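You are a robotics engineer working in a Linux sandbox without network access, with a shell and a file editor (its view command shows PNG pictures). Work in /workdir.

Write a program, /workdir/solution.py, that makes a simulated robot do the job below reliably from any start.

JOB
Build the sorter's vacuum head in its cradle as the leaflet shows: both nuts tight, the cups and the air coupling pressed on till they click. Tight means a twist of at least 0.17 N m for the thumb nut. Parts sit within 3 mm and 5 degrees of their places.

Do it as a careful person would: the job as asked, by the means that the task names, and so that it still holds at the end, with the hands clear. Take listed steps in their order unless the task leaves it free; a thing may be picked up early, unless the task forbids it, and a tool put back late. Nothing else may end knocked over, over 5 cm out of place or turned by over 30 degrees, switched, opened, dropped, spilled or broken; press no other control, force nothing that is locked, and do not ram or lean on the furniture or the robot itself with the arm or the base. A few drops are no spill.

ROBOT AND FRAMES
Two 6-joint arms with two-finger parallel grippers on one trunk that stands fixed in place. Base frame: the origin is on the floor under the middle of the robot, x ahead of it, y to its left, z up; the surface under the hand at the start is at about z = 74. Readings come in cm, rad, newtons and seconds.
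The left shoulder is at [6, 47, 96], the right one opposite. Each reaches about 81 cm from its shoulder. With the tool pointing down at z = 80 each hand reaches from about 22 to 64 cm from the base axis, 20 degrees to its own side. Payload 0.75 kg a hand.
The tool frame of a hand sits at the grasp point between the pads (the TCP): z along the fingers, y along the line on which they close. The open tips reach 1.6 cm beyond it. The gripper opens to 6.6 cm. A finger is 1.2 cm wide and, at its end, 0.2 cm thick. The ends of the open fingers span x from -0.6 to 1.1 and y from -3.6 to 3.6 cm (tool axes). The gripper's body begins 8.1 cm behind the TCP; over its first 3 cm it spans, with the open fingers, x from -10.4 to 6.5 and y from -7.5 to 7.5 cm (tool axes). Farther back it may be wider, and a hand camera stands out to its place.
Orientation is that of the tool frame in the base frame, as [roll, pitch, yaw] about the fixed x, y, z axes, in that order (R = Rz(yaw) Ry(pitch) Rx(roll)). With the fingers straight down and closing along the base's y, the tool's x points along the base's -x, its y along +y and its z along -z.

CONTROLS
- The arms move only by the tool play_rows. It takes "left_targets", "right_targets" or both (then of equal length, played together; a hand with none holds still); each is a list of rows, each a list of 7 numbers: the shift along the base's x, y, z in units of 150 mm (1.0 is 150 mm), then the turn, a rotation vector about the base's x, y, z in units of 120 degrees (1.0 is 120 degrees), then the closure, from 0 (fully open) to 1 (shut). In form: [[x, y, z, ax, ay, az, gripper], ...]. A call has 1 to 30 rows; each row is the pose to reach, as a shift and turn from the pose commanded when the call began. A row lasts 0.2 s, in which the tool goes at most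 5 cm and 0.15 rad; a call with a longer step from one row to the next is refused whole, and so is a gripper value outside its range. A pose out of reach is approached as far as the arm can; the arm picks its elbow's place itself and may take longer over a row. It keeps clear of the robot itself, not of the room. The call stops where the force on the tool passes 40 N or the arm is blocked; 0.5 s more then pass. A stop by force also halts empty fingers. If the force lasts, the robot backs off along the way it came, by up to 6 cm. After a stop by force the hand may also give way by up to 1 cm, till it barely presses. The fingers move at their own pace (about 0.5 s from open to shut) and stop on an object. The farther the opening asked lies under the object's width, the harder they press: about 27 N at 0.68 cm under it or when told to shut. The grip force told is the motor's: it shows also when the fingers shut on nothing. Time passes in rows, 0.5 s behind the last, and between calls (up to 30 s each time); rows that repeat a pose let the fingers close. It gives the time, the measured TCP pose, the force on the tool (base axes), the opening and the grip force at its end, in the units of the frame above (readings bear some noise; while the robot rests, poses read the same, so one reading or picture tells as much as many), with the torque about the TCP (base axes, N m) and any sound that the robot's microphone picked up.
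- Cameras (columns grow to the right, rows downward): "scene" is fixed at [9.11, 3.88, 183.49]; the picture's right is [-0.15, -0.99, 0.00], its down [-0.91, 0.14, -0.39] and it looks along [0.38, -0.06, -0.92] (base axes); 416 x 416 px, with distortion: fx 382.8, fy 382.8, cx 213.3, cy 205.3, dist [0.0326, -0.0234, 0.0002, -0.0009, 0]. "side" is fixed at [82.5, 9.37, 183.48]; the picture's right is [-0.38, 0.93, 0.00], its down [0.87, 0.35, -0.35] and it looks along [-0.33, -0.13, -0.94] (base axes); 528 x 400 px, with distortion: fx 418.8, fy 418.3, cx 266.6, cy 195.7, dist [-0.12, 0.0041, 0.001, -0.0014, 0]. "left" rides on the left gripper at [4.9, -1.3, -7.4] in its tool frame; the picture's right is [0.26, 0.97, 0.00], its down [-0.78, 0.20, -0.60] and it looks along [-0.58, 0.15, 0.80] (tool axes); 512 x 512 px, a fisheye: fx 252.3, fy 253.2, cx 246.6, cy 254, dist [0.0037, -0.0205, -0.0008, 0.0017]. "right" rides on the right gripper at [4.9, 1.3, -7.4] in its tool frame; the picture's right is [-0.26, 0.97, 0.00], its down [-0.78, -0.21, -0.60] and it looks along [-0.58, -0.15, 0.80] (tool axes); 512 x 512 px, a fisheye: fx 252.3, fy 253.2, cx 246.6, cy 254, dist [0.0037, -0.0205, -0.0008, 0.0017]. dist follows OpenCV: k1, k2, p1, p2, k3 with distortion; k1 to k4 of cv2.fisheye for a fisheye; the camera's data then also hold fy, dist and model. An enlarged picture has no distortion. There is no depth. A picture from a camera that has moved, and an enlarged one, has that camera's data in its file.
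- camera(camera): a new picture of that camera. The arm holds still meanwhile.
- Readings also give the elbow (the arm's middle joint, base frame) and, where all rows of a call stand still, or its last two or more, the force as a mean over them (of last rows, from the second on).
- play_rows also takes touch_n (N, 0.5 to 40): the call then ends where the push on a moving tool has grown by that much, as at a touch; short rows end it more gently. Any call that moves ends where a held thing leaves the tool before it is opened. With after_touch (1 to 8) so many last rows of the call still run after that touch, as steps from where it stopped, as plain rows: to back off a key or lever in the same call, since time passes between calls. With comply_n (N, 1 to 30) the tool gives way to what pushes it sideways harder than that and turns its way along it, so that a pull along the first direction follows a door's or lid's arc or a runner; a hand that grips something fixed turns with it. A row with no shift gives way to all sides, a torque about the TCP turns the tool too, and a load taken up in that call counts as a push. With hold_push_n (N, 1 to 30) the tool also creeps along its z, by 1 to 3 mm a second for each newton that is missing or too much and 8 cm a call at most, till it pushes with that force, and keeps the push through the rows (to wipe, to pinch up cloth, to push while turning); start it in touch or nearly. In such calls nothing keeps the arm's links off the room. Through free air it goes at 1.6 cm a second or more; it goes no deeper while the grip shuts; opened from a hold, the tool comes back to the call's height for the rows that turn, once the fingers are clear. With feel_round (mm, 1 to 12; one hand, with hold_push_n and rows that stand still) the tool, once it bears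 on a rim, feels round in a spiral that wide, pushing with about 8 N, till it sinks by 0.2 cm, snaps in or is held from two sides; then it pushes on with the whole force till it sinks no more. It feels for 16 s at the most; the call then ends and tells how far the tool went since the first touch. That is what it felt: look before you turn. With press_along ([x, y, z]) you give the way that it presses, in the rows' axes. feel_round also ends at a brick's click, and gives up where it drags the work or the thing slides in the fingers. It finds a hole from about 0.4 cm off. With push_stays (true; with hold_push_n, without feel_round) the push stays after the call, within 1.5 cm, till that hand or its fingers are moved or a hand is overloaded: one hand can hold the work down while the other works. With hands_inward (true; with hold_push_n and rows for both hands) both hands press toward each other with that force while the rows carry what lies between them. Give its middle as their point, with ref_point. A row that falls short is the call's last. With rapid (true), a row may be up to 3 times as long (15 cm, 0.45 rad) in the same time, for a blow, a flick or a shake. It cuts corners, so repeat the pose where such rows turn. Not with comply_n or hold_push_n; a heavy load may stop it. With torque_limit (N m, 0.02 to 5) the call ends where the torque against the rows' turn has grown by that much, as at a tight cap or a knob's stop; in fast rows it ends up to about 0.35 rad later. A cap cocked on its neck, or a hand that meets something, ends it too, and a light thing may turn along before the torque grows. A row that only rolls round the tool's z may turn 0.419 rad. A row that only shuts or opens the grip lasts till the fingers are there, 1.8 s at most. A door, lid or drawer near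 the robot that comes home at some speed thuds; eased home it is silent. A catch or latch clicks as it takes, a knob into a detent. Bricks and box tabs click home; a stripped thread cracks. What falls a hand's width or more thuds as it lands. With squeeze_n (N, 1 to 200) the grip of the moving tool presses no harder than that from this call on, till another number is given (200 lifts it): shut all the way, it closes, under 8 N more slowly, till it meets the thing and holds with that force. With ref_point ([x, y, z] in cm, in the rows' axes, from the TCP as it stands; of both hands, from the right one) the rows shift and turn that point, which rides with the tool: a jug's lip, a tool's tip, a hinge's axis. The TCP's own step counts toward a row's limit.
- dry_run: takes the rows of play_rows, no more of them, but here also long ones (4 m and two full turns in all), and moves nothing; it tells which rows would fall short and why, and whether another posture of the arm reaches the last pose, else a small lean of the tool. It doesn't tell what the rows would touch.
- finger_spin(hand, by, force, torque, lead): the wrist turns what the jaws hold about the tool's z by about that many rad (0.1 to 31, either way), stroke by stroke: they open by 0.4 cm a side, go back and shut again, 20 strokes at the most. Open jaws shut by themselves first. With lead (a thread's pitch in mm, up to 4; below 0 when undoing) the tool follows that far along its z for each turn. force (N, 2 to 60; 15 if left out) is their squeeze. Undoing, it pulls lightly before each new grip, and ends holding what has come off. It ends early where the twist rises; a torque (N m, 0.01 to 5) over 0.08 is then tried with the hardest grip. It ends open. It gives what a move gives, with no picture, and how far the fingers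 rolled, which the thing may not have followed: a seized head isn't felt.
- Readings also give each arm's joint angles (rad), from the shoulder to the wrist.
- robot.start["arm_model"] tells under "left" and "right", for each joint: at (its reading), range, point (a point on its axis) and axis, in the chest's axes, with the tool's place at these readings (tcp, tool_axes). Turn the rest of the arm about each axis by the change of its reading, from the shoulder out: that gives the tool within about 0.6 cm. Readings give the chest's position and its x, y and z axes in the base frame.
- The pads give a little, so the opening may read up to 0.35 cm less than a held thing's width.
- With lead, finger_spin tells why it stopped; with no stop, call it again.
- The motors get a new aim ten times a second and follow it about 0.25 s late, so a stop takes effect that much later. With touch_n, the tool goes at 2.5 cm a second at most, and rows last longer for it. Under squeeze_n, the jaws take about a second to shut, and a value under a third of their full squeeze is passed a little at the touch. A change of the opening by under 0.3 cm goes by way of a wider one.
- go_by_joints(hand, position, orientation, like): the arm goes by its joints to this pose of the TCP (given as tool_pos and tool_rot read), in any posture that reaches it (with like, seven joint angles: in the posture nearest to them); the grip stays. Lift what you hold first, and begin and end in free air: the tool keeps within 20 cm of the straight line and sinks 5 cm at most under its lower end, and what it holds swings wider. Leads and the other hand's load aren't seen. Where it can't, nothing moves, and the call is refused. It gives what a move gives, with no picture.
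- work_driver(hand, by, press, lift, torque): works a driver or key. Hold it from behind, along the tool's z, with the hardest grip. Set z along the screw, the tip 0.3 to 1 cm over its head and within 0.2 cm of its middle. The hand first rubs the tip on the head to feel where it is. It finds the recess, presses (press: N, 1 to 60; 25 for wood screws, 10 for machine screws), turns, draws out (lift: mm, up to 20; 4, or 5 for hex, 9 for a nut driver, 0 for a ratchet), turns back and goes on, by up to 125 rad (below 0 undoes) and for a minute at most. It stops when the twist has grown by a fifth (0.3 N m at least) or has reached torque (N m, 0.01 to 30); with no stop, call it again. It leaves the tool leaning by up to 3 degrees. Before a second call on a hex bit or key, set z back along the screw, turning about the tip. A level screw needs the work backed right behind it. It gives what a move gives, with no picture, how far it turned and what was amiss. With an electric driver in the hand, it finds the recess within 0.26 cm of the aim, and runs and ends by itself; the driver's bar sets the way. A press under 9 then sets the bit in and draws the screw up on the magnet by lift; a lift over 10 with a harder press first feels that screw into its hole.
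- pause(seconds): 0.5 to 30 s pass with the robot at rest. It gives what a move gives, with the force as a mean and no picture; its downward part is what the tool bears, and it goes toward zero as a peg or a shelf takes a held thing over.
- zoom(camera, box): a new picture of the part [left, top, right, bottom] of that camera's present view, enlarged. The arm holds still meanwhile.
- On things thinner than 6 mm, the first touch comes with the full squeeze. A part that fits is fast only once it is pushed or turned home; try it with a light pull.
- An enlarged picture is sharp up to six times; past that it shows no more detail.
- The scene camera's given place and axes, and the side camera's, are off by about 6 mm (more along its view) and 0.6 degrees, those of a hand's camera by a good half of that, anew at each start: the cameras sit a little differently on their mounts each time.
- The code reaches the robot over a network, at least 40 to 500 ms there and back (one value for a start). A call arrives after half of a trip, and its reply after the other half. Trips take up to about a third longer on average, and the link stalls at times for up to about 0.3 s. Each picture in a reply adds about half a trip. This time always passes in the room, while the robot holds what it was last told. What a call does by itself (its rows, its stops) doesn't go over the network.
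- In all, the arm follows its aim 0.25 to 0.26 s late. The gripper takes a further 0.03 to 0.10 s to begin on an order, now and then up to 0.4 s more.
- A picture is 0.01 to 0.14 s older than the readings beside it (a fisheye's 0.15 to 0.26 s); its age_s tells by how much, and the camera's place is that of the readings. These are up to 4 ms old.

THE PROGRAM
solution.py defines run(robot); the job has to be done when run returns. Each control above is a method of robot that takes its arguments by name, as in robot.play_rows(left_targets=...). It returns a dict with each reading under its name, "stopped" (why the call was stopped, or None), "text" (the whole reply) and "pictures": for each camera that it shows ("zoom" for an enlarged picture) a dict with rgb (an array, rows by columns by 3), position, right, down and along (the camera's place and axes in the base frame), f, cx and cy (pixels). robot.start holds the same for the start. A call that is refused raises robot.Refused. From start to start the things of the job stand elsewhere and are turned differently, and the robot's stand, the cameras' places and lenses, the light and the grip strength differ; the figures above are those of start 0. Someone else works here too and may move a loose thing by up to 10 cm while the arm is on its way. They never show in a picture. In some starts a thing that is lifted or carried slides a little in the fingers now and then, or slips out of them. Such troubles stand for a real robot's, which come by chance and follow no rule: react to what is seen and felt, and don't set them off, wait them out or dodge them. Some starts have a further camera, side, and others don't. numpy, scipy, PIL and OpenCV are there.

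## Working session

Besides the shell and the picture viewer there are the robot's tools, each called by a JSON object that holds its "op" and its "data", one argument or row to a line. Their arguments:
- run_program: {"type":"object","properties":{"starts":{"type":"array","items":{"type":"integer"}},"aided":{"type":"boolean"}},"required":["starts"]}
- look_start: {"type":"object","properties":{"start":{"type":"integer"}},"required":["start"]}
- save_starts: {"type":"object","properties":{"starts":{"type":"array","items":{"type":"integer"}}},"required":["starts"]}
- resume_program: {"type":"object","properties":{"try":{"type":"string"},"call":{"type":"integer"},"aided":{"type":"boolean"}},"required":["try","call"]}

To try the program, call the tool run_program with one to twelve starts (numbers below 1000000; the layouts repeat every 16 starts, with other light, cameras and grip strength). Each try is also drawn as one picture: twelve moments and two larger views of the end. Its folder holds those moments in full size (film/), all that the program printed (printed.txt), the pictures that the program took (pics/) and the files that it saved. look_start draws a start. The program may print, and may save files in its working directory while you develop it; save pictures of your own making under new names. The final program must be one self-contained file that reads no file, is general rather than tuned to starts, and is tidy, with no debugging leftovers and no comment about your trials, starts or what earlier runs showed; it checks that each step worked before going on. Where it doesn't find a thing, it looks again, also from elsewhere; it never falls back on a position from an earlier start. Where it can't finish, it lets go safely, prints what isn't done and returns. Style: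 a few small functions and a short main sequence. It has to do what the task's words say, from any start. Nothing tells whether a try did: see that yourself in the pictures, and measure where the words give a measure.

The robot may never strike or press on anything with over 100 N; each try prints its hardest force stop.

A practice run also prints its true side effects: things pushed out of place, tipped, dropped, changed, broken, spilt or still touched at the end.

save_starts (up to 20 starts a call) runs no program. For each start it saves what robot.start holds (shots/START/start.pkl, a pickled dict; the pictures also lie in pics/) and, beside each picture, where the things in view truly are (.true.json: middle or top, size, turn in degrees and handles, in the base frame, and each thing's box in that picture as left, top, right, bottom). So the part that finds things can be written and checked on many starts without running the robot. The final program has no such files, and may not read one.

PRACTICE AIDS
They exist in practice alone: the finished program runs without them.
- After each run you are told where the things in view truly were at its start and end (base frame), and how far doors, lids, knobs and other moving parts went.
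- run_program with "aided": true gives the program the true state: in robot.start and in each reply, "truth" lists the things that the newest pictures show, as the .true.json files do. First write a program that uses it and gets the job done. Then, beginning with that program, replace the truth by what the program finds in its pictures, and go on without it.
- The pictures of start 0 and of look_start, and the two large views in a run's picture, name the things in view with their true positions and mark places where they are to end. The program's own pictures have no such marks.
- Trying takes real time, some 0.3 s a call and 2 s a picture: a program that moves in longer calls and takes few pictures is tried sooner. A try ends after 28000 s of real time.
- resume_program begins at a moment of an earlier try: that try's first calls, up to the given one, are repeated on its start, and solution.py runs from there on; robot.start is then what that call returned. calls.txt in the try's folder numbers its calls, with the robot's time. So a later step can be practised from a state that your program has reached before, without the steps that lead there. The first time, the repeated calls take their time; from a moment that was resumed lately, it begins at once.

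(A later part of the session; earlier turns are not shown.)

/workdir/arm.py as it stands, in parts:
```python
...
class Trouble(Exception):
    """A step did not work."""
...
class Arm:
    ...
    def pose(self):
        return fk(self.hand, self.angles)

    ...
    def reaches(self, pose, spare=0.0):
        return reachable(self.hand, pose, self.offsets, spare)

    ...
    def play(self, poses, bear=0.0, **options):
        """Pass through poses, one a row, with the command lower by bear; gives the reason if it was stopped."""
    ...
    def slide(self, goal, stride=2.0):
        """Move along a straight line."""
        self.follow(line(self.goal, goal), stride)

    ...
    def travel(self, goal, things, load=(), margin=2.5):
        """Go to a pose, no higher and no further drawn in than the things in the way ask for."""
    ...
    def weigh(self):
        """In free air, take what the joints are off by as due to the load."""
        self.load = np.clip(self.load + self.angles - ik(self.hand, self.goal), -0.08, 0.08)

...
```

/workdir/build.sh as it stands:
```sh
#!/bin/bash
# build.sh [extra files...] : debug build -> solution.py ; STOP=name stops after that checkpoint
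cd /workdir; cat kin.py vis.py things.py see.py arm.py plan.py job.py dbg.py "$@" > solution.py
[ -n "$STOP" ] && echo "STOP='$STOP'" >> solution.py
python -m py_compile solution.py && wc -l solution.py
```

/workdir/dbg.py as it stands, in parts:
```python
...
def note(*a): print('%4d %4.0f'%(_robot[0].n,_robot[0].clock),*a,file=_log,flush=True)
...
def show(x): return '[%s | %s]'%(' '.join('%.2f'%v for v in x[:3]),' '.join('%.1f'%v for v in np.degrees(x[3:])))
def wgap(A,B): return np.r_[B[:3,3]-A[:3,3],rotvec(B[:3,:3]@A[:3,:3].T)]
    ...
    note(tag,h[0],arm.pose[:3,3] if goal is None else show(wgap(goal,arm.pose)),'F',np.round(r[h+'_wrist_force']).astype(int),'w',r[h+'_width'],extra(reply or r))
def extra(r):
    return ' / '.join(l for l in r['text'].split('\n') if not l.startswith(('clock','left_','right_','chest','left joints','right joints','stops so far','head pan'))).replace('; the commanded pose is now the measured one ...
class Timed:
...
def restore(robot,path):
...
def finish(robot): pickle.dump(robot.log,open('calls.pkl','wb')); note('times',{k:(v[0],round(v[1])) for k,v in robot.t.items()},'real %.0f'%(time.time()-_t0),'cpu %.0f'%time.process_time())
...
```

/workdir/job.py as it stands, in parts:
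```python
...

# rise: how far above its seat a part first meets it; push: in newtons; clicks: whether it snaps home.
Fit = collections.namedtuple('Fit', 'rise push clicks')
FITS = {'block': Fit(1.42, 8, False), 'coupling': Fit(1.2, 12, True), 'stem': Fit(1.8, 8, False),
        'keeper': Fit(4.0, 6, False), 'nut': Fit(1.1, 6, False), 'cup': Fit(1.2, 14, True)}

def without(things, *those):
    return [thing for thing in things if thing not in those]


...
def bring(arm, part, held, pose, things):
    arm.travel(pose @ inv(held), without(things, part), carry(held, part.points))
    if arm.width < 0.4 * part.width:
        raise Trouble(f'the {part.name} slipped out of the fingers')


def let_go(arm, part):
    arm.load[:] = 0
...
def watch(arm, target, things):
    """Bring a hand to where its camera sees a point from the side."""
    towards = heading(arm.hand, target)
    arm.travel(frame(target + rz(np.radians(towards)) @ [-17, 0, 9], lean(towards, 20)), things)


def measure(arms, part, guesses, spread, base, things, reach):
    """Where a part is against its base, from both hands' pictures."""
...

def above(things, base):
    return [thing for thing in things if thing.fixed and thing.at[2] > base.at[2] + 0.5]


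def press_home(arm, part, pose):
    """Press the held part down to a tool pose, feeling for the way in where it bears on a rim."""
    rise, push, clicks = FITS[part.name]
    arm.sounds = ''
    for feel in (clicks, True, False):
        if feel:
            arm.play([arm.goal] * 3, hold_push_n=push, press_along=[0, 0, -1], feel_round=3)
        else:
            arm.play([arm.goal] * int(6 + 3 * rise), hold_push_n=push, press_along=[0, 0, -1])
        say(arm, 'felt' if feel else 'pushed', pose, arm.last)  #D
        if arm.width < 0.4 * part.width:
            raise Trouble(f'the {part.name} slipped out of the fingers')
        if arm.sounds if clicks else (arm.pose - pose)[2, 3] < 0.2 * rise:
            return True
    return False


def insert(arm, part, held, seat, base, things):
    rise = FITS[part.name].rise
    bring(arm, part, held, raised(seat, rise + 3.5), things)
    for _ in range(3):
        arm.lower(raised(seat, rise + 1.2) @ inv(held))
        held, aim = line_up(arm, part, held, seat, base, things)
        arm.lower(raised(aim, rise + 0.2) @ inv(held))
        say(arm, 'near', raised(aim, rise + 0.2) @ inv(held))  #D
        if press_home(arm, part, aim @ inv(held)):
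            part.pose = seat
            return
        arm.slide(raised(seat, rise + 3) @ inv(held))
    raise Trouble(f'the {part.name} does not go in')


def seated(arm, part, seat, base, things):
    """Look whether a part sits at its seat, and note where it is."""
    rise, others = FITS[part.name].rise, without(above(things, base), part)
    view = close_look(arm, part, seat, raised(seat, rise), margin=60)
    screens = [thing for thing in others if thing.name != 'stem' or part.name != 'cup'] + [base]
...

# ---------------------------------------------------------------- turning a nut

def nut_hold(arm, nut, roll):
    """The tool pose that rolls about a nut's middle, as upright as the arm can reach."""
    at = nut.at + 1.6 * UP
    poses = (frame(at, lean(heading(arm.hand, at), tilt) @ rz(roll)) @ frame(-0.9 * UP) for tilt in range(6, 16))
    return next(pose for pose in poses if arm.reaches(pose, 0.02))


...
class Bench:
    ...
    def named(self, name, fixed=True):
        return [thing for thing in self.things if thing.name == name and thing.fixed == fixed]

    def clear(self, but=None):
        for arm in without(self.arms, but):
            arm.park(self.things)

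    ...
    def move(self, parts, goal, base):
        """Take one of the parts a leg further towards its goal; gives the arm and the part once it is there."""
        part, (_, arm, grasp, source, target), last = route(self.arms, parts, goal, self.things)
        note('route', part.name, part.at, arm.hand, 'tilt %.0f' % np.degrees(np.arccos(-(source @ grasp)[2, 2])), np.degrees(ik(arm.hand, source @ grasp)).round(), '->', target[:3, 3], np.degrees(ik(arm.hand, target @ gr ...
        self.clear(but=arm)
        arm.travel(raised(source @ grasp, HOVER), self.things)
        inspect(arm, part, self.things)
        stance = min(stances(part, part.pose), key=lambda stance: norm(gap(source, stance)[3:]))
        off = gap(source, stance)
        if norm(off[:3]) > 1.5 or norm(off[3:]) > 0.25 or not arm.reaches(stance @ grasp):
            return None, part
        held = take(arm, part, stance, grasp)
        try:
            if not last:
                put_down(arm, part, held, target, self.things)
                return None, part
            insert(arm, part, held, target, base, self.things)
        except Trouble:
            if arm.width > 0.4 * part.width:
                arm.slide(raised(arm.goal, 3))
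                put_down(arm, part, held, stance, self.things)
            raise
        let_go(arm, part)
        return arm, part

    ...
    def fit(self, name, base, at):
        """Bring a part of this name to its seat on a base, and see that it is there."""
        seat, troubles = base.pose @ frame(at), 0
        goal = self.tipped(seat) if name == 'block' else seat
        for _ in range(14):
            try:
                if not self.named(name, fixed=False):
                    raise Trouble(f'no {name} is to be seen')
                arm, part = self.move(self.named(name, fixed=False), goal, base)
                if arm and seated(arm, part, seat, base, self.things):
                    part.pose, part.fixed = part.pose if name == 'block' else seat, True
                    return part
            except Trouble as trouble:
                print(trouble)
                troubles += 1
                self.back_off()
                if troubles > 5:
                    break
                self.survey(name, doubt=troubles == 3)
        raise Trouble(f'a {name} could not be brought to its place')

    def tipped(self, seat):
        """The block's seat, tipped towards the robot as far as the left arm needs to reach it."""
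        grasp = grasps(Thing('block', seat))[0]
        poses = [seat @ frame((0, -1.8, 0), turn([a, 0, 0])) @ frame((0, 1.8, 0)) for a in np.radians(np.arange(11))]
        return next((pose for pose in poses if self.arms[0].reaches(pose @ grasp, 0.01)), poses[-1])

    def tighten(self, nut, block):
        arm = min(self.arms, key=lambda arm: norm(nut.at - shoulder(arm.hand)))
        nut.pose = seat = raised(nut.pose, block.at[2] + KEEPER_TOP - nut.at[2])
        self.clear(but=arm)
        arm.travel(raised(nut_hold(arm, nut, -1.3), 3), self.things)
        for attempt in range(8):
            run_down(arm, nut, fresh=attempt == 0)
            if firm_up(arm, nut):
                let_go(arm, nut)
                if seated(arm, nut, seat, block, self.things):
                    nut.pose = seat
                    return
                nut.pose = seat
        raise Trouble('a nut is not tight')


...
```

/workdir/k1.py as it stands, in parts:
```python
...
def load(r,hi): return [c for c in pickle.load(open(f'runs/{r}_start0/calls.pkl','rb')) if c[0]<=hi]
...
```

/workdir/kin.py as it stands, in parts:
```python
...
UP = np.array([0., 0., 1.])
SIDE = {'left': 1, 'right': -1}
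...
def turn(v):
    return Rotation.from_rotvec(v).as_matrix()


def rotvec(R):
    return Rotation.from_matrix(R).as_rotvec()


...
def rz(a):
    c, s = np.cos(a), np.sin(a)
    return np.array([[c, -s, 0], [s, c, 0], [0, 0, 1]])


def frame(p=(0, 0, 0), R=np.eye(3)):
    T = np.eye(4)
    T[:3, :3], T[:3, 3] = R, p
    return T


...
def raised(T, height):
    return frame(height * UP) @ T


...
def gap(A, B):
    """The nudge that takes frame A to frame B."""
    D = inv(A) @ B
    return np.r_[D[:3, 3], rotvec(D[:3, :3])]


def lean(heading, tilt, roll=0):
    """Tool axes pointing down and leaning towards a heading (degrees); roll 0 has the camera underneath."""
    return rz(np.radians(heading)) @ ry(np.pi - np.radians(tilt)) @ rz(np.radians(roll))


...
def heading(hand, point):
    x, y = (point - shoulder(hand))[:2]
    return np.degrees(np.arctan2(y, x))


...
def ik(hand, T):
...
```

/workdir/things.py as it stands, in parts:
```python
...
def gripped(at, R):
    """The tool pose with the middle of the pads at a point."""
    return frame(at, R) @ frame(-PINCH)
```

```bash
cd /workdir && cut -c10-200 runs/027_start1/log.txt | grep -v '   base' ; grep '   base' runs/027_start1/log.txt | head -6; ls runs/027_start1 | head -20 | tr '\n' ' '
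```

```text
 /workdir/runs/026_start1/state0094.pkl
 route right [ 46.  66.  41.   8.  23. -10.] True
 inspect stem [0.49 0.61 0.02 | -0.0 -0.0 -0.0] 0.38^ 0.96^ -0.12L -0.19L spot 0.52
 down r [0.02 0.03 0.12 | 0.1 0.0 0.1] F [-3  0  2] w 2.11 
 shut r [0.13 0.03 0.07 | 0.6 0.0 -0.5] F [ 6 -2  4] w 0.65 
 hover 0.90 slip [-0.20 0.03 0.05 | 0.0 -0.3 -0.0] foot [-0.34  0.27  1.57] tilt [ 0.19 -0.29]
 trial (0, 0) B [0.12 0.06 0.55] [ 0.03 -0.25  0.48] [ 0.08 -0.1   0.48] [ 0.06 -0.09  0.42]
 near 0.91 slip [-0.05 0.03 0.04 | 0.0 -0.1 -0.0] foot [ 0.01 -0.06  0.46] tilt [ 0.08 -0.  ]
    step 0.1 [-0.12 -0.04  0.02] [-13.  -0.   1.]
    step -0.15 [-0.08 -0.01 -0.12] [-13.  -0.   2.]
    step -0.4 [ 0.   -0.03 -0.09] [-5. -1.  2.]
    step -0.65 [-0.06 -0.02 -0.55] [-11.  -0.   3.]
    step -0.9 [ 0.01 -0.02 -0.63] [-4.  1.  2.]
 down 0.85 slip [0.02 0.00 -0.01 | -0.1 -0.1 -0.0] foot [ 0.04 -0.02 -0.64] tilt [0.21 0.15]
 hover 0.89 slip [0.08 -0.01 0.03 | 0.6 0.0 -0.0] foot [0.04 0.15 1.4 ] tilt [ 0.18 -0.88]
 trial (0, 0) A [0.02 0.   0.59] [ 0.09 -0.04  0.52] [0.03 0.07 0.84] [-0.13 -0.01  0.04]
 near 0.87 slip [0.01 -0.03 -0.02 | -0.3 0.1 0.0] foot [-0.12 -0.04  0.02] tilt [0.5  0.45]
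    step 0.1 [-0.1  -0.02  0.03] [-13.   1.   2.]
    step -0.15 [ 0.17 -0.02  0.21] [1. 0. 2.]
    step -0.4 [ 0.17 -0.04  0.04] [-4.  0.  1.]
    step -0.65 [ 0.2  -0.03 -0.11] [-14.   0.   5.]
    step -0.9 [ 0.28 -0.02 -0.08] [-2. -0.  4.]
 down 0.91 slip [-0.14 0.03 0.00 | 0.0 0.9 0.0] foot [ 0.13  0.   -0.08] tilt [0.48 0.36]
 hover 0.87 slip [-0.06 -0.04 -0.04 | -0.2 0.2 0.0] foot [-0.07 -0.09  1.22] tilt [ 0.26 -0.16]
 trial (0.15, 0) B [ 0.12 -0.12  0.66] [-0.11 -0.13  0.24] [0.22 0.03 0.52] [-0.16  0.    0.07]
 near 0.79 slip [-0.00 0.04 -0.11 | 0.1 0.3 0.0] foot [-0.01  0.04 -0.04] tilt [ 1.09 -0.5 ]
    step 0.1 [-0.12  0.02 -0.16] [-9. -1.  1.]
    step -0.15 [ 0.07 -0.02  0.02] [-0. -0.  1.]
    step -0.4 [ 0.11 -0.04  0.04] [-6. -0.  2.]
    step -0.65 [ 0.07 -0.07 -0.27] [-10.  -0.   5.]
    step -0.9 [ 0.12 -0.07 -0.25] [-9.  0.  4.]
 down 0.91 slip [-0.01 0.04 0.15 | 0.1 0.4 0.0] foot [ 0.1  -0.03 -0.1 ] tilt [ 1.05 -0.33]
 hover 0.84 slip [-0.02 -0.01 0.00 | 0.1 0.3 0.0] foot [-0.3  -0.14  0.8 ] tilt [0.71 0.05]
 trial (-0.15, 0) A [-0.16  0.05  0.3 ] [ 0.08 -0.07  0.5 ] [ 0.11 -0.09  0.47] [-0.19  0.11  0.16]
 near 0.72 slip [-0.10 0.02 0.02 | -0.1 0.2 -0.0] foot [-0.43  0.13  0.18] tilt [0.67 0.1 ]
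    step 0.1 [-0.53  0.06  0.05] [-7.  0.  2.]
    step -0.15 [-0.35  0.05  0.23] [-5.  0.  3.]
    step -0.4 [-0.3   0.06  0.04] [-11.   0.   3.]
    step -0.65 [-0.22  0.06 -0.06] [-3.  0.  2.]
    step -0.9 [-0.15  0.03 -0.13] [-9. -1.  5.]
 down 0.93 slip [0.09 -0.04 -0.01 | -0.2 -0.4 -0.0] foot [-0.05 -0.01 -0.14] tilt [-0.49  0.45]
 hover 0.88 slip [0.06 -0.02 0.01 | 0.2 0.4 0.0] foot [0.31 0.13 1.96] tilt [-0.21 -0.01]
 trial (0, 0.15) B [-0.24 -0.15  0.07] [0.12 0.21 0.41] [0.02 0.02 0.26] [-0.01 -0.04  0.2 ]
 near 0.87 slip [-0.02 -0.02 -0.02 | -0.1 -0.5 0.0] foot [-0.02  0.09  0.19] tilt [-0.65  0.09]
    step 0.1 [-0.08  0.08  0.11] [ 2. -1.  1.]
    step -0.15 [-0.06  0.06  0.09] [-3. -1.  2.]
    step -0.4 [-0.01  0.04 -0.13] [-7.  1.  3.]
    step -0.65 [-0.04  0.04 -0.39] [-5. -0.  1.]
    step -0.9 [-0.01  0.01 -0.63] [-3.  0.  2.]
 down 0.84 slip [0.01 -0.02 0.01 | -0.2 0.2 0.0] foot [ 0.01 -0.01 -0.61] tilt [-0.67  0.48]
 hover 0.87 slip [-0.01 0.03 0.01 | 0.1 0.2 0.0] foot [0.24 0.01 1.78] tilt [-0.08 -0.13]
 trial (0.3, 0) A [ 0.11 -0.17  0.6 ] [-0.24  0.05 -0.08] [-0.06 -0.03  0.4 ] [ 0.09 -0.3   0.34]
 near 0.83 slip [0.01 -0.02 -0.01 | 0.0 -0.2 -0.0] foot [ 0.4  -0.32  0.33] tilt [-0.52  0.15]
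    step 0.1 [ 0.43 -0.35  0.27] [2. 0. 2.]
    step -0.15 [ 0.42 -0.34  0.2 ] [-3.  0.  3.]
    step -0.4 [ 0.44 -0.33  0.04] [-4.  0.  3.]
    step -0.65 [ 0.54 -0.35  0.04] [ 2. -0.  4.]
    step -0.9 [ 0.66 -0.28  0.05] [-12.  -1.   4.]
 down 0.88 slip [0.01 0.02 0.01 | -0.1 0.0 0.0] foot [ 0.67 -0.26  0.06] tilt [-1.3  -0.14]
 hover 0.84 slip [0.01 -0.01 0.02 | 0.0 -0.1 -0.0] foot [-0.33  0.04  0.52] tilt [ 0.95 -0.18]
 trial (-0.3, 0) B [-0.06  0.05  0.08] [-0.07  0.06  0.07] [-0.05  0.06  0.07] [0.1  0.02 0.06]
 near 0.92 slip [-0.02 -0.00 -0.03 | -0.1 0.1 0.0] foot [-0.22  0.02  0.03] tilt [-0.3  0.3]
    step 0.1 [-0.2   0.01 -0.01] [ 2. -0.  3.]
    step -0.15 [-0.19  0.01 -0.01] [-7. -0.  3.]
    step -0.4 [-0.13  0.02 -0.06] [-8.  1.  5.]
    step -0.65 [-0.06 -0.03 -0.13] [1. 0. 4.]
    step -0.9 [-0.15 -0.02 -0.75] [-5.  0.  3.]
 down 0.83 slip [0.14 -0.02 -0.04 | -0.2 -1.0 -0.0] foot [-0.01 -0.03 -0.8 ] tilt [-1.45  0.57]
 hover 0.94 slip [0.22 0.01 -0.03 | 0.5 -3.3 -0.0] foot [ 0.47 -0.02  1.97] tilt [-3.69 -0.2 ]
 trial (0, 0) A [ 0.24 -0.08  0.89] [0.12 0.2  0.63] [-0.28  0.11 -0.06] [-0.02  0.13  0.17]
 near 0.88 slip [0.04 0.00 0.10 | -0.4 -0.5 -0.0] foot [0.03 0.14 0.26] tilt [-0.52  0.28]
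    step 0.1 [0.1  0.11 0.3 ] [-1. -0.  1.]
    step -0.15 [0.1  0.11 0.25] [-11.   0.   2.]
    step -0.4 [0.13 0.1  0.1 ] [-9.  0.  3.]
    step -0.65 [ 0.12  0.04 -0.09] [-10.   1.   3.]
    step -0.9 [ 0.19  0.01 -0.09] [-9.  0.  4.]
 down 0.95 slip [-0.07 0.02 0.00 | 0.2 0.3 0.0] foot [ 0.12  0.03 -0.09] tilt [-0.71  0.13]
 !! not in
 times {'play_rows': (114, 192), 'zoom': (49, 80)} real 470 cpu 11
 109  226    base 0.93 [0.08 0.07 0.05 | -0.1 -0.1 -0.2]
 109  226    base 0.86 [0.11 0.05 0.02 | 0.1 -0.1 -0.0]
 116  234    base 0.93 [0.09 0.05 0.03 | -0.1 -0.1 -0.2]
 116  234    base 0.85 [0.09 0.09 0.01 | 0.1 -0.1 0.0]
 123  242    base 0.90 [0.08 0.06 -0.01 | -0.1 -0.1 -0.1]
 123  242    base 0.81 [0.07 0.09 0.02 | 0.1 -0.1 0.0]
calls.pkl calls.txt film film.png log.txt o0097_inspect.jpg o0097_inspect.pkl o0109_measure.jpg o0109_measure.pkl o0116_measure.jpg o0116_measure.pkl o0123_measure.jpg o0123_measure.pkl o0128_measure.jpg o0128_measure.pkl o0135_measure.jpg o0135_measure.pkl o0142_measure.jpg o0142_measure.pkl o0147_measure.jpg 
```

```bash
cd /workdir && cat > exp11.py <<'E'

def polar(arm,seat,v): return rz(-np.radians(heading(arm.hand,seat[:3,3])))@v
def run(robot):
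    robot=Timed(robot); s=robot.start
    key=min(STATES,key=lambda k:norm(np.array(pickle.load(open(k,'rb'))['arms'][1]['reading']['right_tool_pos'])-s['right_tool_pos']))
    b=restore(robot,key); note(key); arm=b.arms[1]; rng=np.random.default_rng(1)
    for y,tilt in ((6.9,50),(-2.3,35)):
        at=np.array([57,y,84.]); H=rz(np.radians(heading('right',at))); T=gripped(at,lean(heading('right',at),tilt)); held=inv(T)@frame(at-3.8*UP)
        arm.travel(raised(T,4),b.things)
        for name,way,stride in (('vert',(0,0,1),1.0),('slant',(-0.4,0.35,1),1.0),('slow',(-0.4,0.35,1),0.25),('vslow',(0,0.35,1),0.25)):
            E=[];Q=[]
            for k in range(6):
                goal=frame(rng.normal(size=3)*0.2)@T; w=H@way
                arm.slide(frame(3*w)@goal); arm.slide(frame(1.3*w)@goal,stride); arm.weigh()
                goal=frame(rng.normal(size=3)*0.1)@goal
                arm.slide(goal,stride)
                E.append(H.T@((arm.pose@held)[:3,3]-(goal@held)[:3,3])); Q.append(1000*(arm.angles-ik('right',goal)))
            note(y,name,'mean',np.mean(E,0),'sd',np.std(E,0),'q mean',np.mean(Q,0).round(),'sd',np.std(Q,0).round(1))
    finish(robot)
STATES=['/workdir/runs/026_start0/state0094.pkl','/workdir/runs/026_start1/state0094.pkl','/workdir/runs/026_start2/state0092.pkl']
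E
./build.sh exp11.py
```

```text
1371 solution.py
```

{"op": "resume_program", "data": {
  "try": "026_start1",
  "call": 94
}}

```text
start 1: the program ran to its end; ended at 480 s after 147 calls; force stops 0; side effects: none; picture: runs/028_start1/film.png
truly, at the start (base frame, cm): manifold block middle [38.5, 10.1, 76.4], turned -155.0 degrees; brass stem middle [63.0, -23.0, 77.3], turned -90.0 degrees; brass stem middle [63.0, -27.5, 77.3], turned -90.0 degrees; brass stem middle [63.0, -32.0, 77.3], turned -90.0 degrees; brass stem middle [63.0, -36.5, 77.3], turned -90.0 degrees; keeper plate middle [63.0, 33.0, 75.8], turned -90.0 degrees; suction cup middle [67.9, -15.8, 75.3], turned -117.0 degrees; suction cup middle [48.8, -10.1, 75.3], turned -94.0 degrees; suction cup middle [60.0, -47.9, 75.3], turned -33.0 degrees; suction cup middle [72.5, -28.1, 75.3], turned -12.0 degrees; thumb nut middle [41.8, -21.5, 75.1], turned -39.0 degrees; thumb nut middle [42.4, -10.4, 75.1], turned -20.0 degrees; air coupling middle [31.7, -29.0, 76.1], turned 118.0 degrees
truly, at the end (base frame, cm): manifold block middle [59.0, 0.0, 77.6], turned -90.0 degrees; brass stem middle [63.0, -23.0, 77.3], turned -90.0 degrees; brass stem middle [63.0, -27.5, 77.3], turned -90.0 degrees; brass stem middle [63.0, -32.0, 77.3], turned -90.0 degrees; brass stem middle [63.0, -36.5, 77.3], turned -90.0 degrees; keeper plate middle [63.0, 33.0, 75.8], turned -90.0 degrees; suction cup middle [67.9, -15.8, 75.3], turned -117.0 degrees; suction cup middle [48.8, -10.1, 75.3], turned -94.0 degrees; suction cup middle [60.0, -47.9, 75.3], turned -33.0 degrees; suction cup middle [72.5, -28.1, 75.3], turned -12.0 degrees; thumb nut middle [41.8, -21.5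, 75.1], turned -39.0 degrees; thumb nut middle [42.4, -10.4, 75.1], turned -20.0 degrees; air coupling middle [61.4, 0.0, 78.8], turned -67.0 degrees; leaflet middle [84.6, 6.4, 87.3], turned -84.0 degrees
```

```bash
cd /workdir && cut -c10-200 runs/028_start1/log.txt
```

```text
 /workdir/runs/026_start1/state0094.pkl
 6.9 vert mean [-0.09  0.01 -0.21] sd [0.1  0.13 0.21] q mean [-1.  2.  1.  8.  2. -8.] sd [1.4 2.6 3.6 5.2 4.8 6.9]
 6.9 slant mean [-0.    0.06  0.02] sd [0.05 0.05 0.07] q mean [ 0.  0. -1.  4.  2. -2.] sd [1.6 2.6 5.9 6.4 4.1 5.5]
 6.9 slow mean [-0.   -0.06 -0.  ] sd [0.09 0.06 0.08] q mean [-1.  1. -1. -2.  1.  6.] sd [ 1.8  2.4  5.9 12.9  1.8 12.2]
 6.9 vslow mean [0.04 0.01 0.13] sd [0.08 0.06 0.21] q mean [ 0. -0. -4. -1.  3.  2.] sd [1.2 2.  2.2 6.5 2.7 7.7]
 -2.3 vert mean [-0.1  -0.05 -0.21] sd [0.09 0.12 0.17] q mean [-1.  1.  3. -0. -1.  0.] sd [1.8 3.5 6.8 2.9 8.6 3. ]
 -2.3 slant mean [0.06 0.06 0.07] sd [0.07 0.03 0.07] q mean [-0. -0. -1.  4. -2. -1.] sd [1.2 1.8 3.9 4.7 3.7 6. ]
 -2.3 slow mean [-0.02 -0.    0.  ] sd [0.03 0.08 0.04] q mean [-1.  1. -2.  4.  3. -2.] sd [1.7 2.  4.1 4.6 5.4 4.1]
 -2.3 vslow mean [-0.03  0.03 -0.07] sd [0.12 0.1  0.15] q mean [ 0.  1.  1. -0.  0.  4.] sd [1.6 1.7 4.5 2.6 5.6 5.6]
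 times {'play_rows': (147, 210)} real 212 cpu 4
```

```bash
cd /workdir && python - <<'E'
s=open('job.py').read()
i=s.index('def above'); j=s.index('# ---------------------------------------------------------------- turning a nut')
s=s[:i]+'''def above(things, base):
    return [thing for thing in things if thing.fixed and thing.at[2] > base.at[2] + 0.5]


def check_grip(arm, part):
    if arm.width < 0.4 * part.width:
        raise Trouble(f'the {part.name} slipped out of the fingers')


def holding(arm, held, pose):
    """The tool pose that brings a held part to a pose, set as straight as the arm's reach allows."""
    goal = pose @ inv(held)
    swing = rotvec(arm.goal[:3, :3] @ goal[:3, :3].T)
    poses = [frame(pose[:3, 3], turn(part * swing) @ pose[:3, :3]) @ inv(held) for part in np.linspace(0, 1, 11)]
    return next((pose for pose in poses if arm.reaches(pose) and arm.reaches(raised(pose, -1.5))), poses[-1])


def line_up(arms, part, held, pose, base, things):
    """Hold a part at a pose, and measure how it sits in the fingers until that is settled."""
    arm = arms[0]
    slip = [0.4, 0.15, 0.4, 0.03, 0.12, 0.005] if part.round else [0.5, 0.15, 0.3, 0.03, 0.1, 0.015]
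    for _ in range(3):
        check_grip(arm, part)
        fix = measure(arms, part, [arm.pose @ held], slip, base, things, 1.0)
        change, held = gap(held, inv(arm.pose) @ fix.pose), inv(arm.pose) @ fix.pose
        note('line_up %.2f' % fix.share, show(change))  #D
        if fix.share < 0.45:
            raise Trouble(f'the {part.name} has shifted in the fingers')
        if norm(change[:3]) < 0.6 and norm(change[3:]) < 0.07:
            break
        arm.slide(holding(arm, held, pose))
    return held


def press(arm, part, feel):
    """Press the held part down, if asked feeling for the way in; tells whether it clicked."""
    rise, push, _, _ = FITS[part.name]
    arm.sounds = ''
    if feel:
        arm.play([arm.goal] * 3, hold_push_n=push, press_along=[0, 0, -1], feel_round=3)
    else:
        arm.play([arm.goal] * int(6 + 3 * rise), hold_push_n=push, press_along=[0, 0, -1])
    check_grip(arm, part)
    return bool(arm.sounds)


def insert(arms, part, held, seat, base, things):
    """Bring a held part into its seat. It comes down on a slant, so that no joint stands still in its friction."""
    arm, (rise, _, clicks, enough) = arms[0], FITS[part.name]
    way = rz(np.radians(heading(arm.hand, seat[:3, 3]))) @ [-0.4, 0.35 * SIDE[arm.hand], 1]
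    far, near, rim = (frame(length * way) @ raised(seat, rise + 0.2) for length in (3.0, 1.3, 0))
    bring(arm, part, held, far, things)
    watch(arms[1], rim[:3, 3], things)
    for attempt in range(6):
        held = line_up(arms, part, held, far, base, things)
        arm.slide(holding(arm, held, near), stride=1.0)
        arm.weigh()
        arm.slide(holding(arm, held, rim), stride=1.0)
        say_part(arm, 'near', held, rim)  #D
        clicked = press(arm, part, feel=(attempt + clicks) % 2)
        say_part(arm, 'pressed', held, seat)  #D
        height = (arm.pose @ held - seat)[2, 3]
        if clicked if clicks else height < enough:
            part.pose = seat
            return
        arm.slide(raised(arm.goal, rise + 1 - height))
        arm.slide(holding(arm, held, far))
    raise Trouble(f'the {part.name} does not go in')


def seated(arms, part, seat, base, things):
    """Look whether a part sits at its seat, and note where it is."""
    guesses = [raised(seat, z) for z in np.arange(0, FITS[part.name].rise + 0.3, 0.5)]
    part.pose, share, _ = measure(arms, part, guesses, [0.2, 0.2, 0.3, 0.04, 0.04, 0.005], base, things, 0.35)
    off = gap(seat, part.pose)
    note('seated', part.name, '%.2f' % share, show(off))  #D
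    if share < 0.45:
        raise Trouble(f'the {part.name} is not to be seen at its place')
    return norm(off[:2]) < 0.3 and off[2] < 0.22 and norm(off[3:5]) < 0.08


'''+s[j:]
s=s.replace('''# rise: how far above its seat a part first meets it; push: in newtons; clicks: whether it snaps home.
Fit = collections.namedtuple('Fit', 'rise push clicks')
FITS = {'block': Fit(1.42, 8, False), 'coupling': Fit(1.2, 12, True), 'stem': Fit(1.8, 8, False),
        'keeper': Fit(4.0, 6, False), 'nut': Fit(1.1, 6, False), 'cup': Fit(1.2, 14, True)}''','''# rise: how far above its seat a part first meets it; push: in newtons; clicks: whether it snaps home;
# enough: from how far above its seat it drops home when let go.
Fit = collections.namedtuple('Fit', 'rise push clicks enough')
FITS = {'block': Fit(1.42, 8, False, 0.6), 'coupling': Fit(1.2, 12, True, 0), 'stem': Fit(1.8, 7, False, 1.2),
        'keeper': Fit(4.0, 6, False, 2.8), 'nut': Fit(1.1, 6, False, 0.5), 'cup': Fit(1.2, 14, True, 0)}''')
s=s.replace('''    if arm.width < 0.4 * part.width:
        raise Trouble(f'the {part.name} slipped out of the fingers')


def let_go''','''    check_grip(arm, part)


def let_go''')
s=s.replace("insert(arm, part, held, target, base, self.things)","insert(self.led_by(arm), part, held, target, base, self.things)")
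s=s.replace("if arm and seated(arm, part, seat, base, self.things):","if arm and seated(self.led_by(arm), part, seat, base, self.things):")
s=s.replace("if seated(arm, nut, seat, block, self.things):","if seated(self.led_by(arm), nut, seat, block, self.things):")
s=s.replace('''        self.clear(but=arm)
        arm.travel(raised(nut_hold(arm, nut, -1.3), 3), self.things)
''','''        arm.travel(raised(nut_hold(arm, nut, -1.3), 3), self.things)
''')
s=s.replace('''    def clear(self, but=None):''','''    def led_by(self, arm):
        return [arm, *without(self.arms, arm)]

    def clear(self, but=None):''')
s=s.replace('''        seat, troubles = base.pose @ frame(at), 0
        goal = self.tipped(seat) if name == 'block' else seat
        for _ in range(14):
            try:
                if not self.named(name, fixed=False):
                    raise Trouble(f'no {name} is to be seen')
                arm, part = self.move(self.named(name, fixed=False), goal, base)
''','''        seat, troubles, part = base.pose @ frame(at), 0, None
        goal = self.tipped(seat) if name == 'block' else seat
        for _ in range(8):
            try:
                if not self.named(name, fixed=False):
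                    raise Trouble(f'no {name} is to be seen')
                arm, part = self.move([part] if part in self.things else self.named(name, fixed=False), goal, base)
''').replace("if troubles > 5:","if troubles > 2:")
open('job.py','w').write(s)
s=open('dbg.py').read()
s=s.replace("def extra(r):","""def say_part(arm,tag,held,goal):
    g=wgap(goal,arm.pose@held); H=rz(-np.radians(heading(arm.hand,goal[:3,3]))); note(tag,arm.hand[0],show(np.r_[H@g[:3],H@g[3:]]),'F',np.round(H@arm.force).astype(int),'w',arm.width,extra(arm.last))
def extra(r):""")
open('dbg.py','w').write(s)
E
./build.sh
```

```text
1383 solution.py
```

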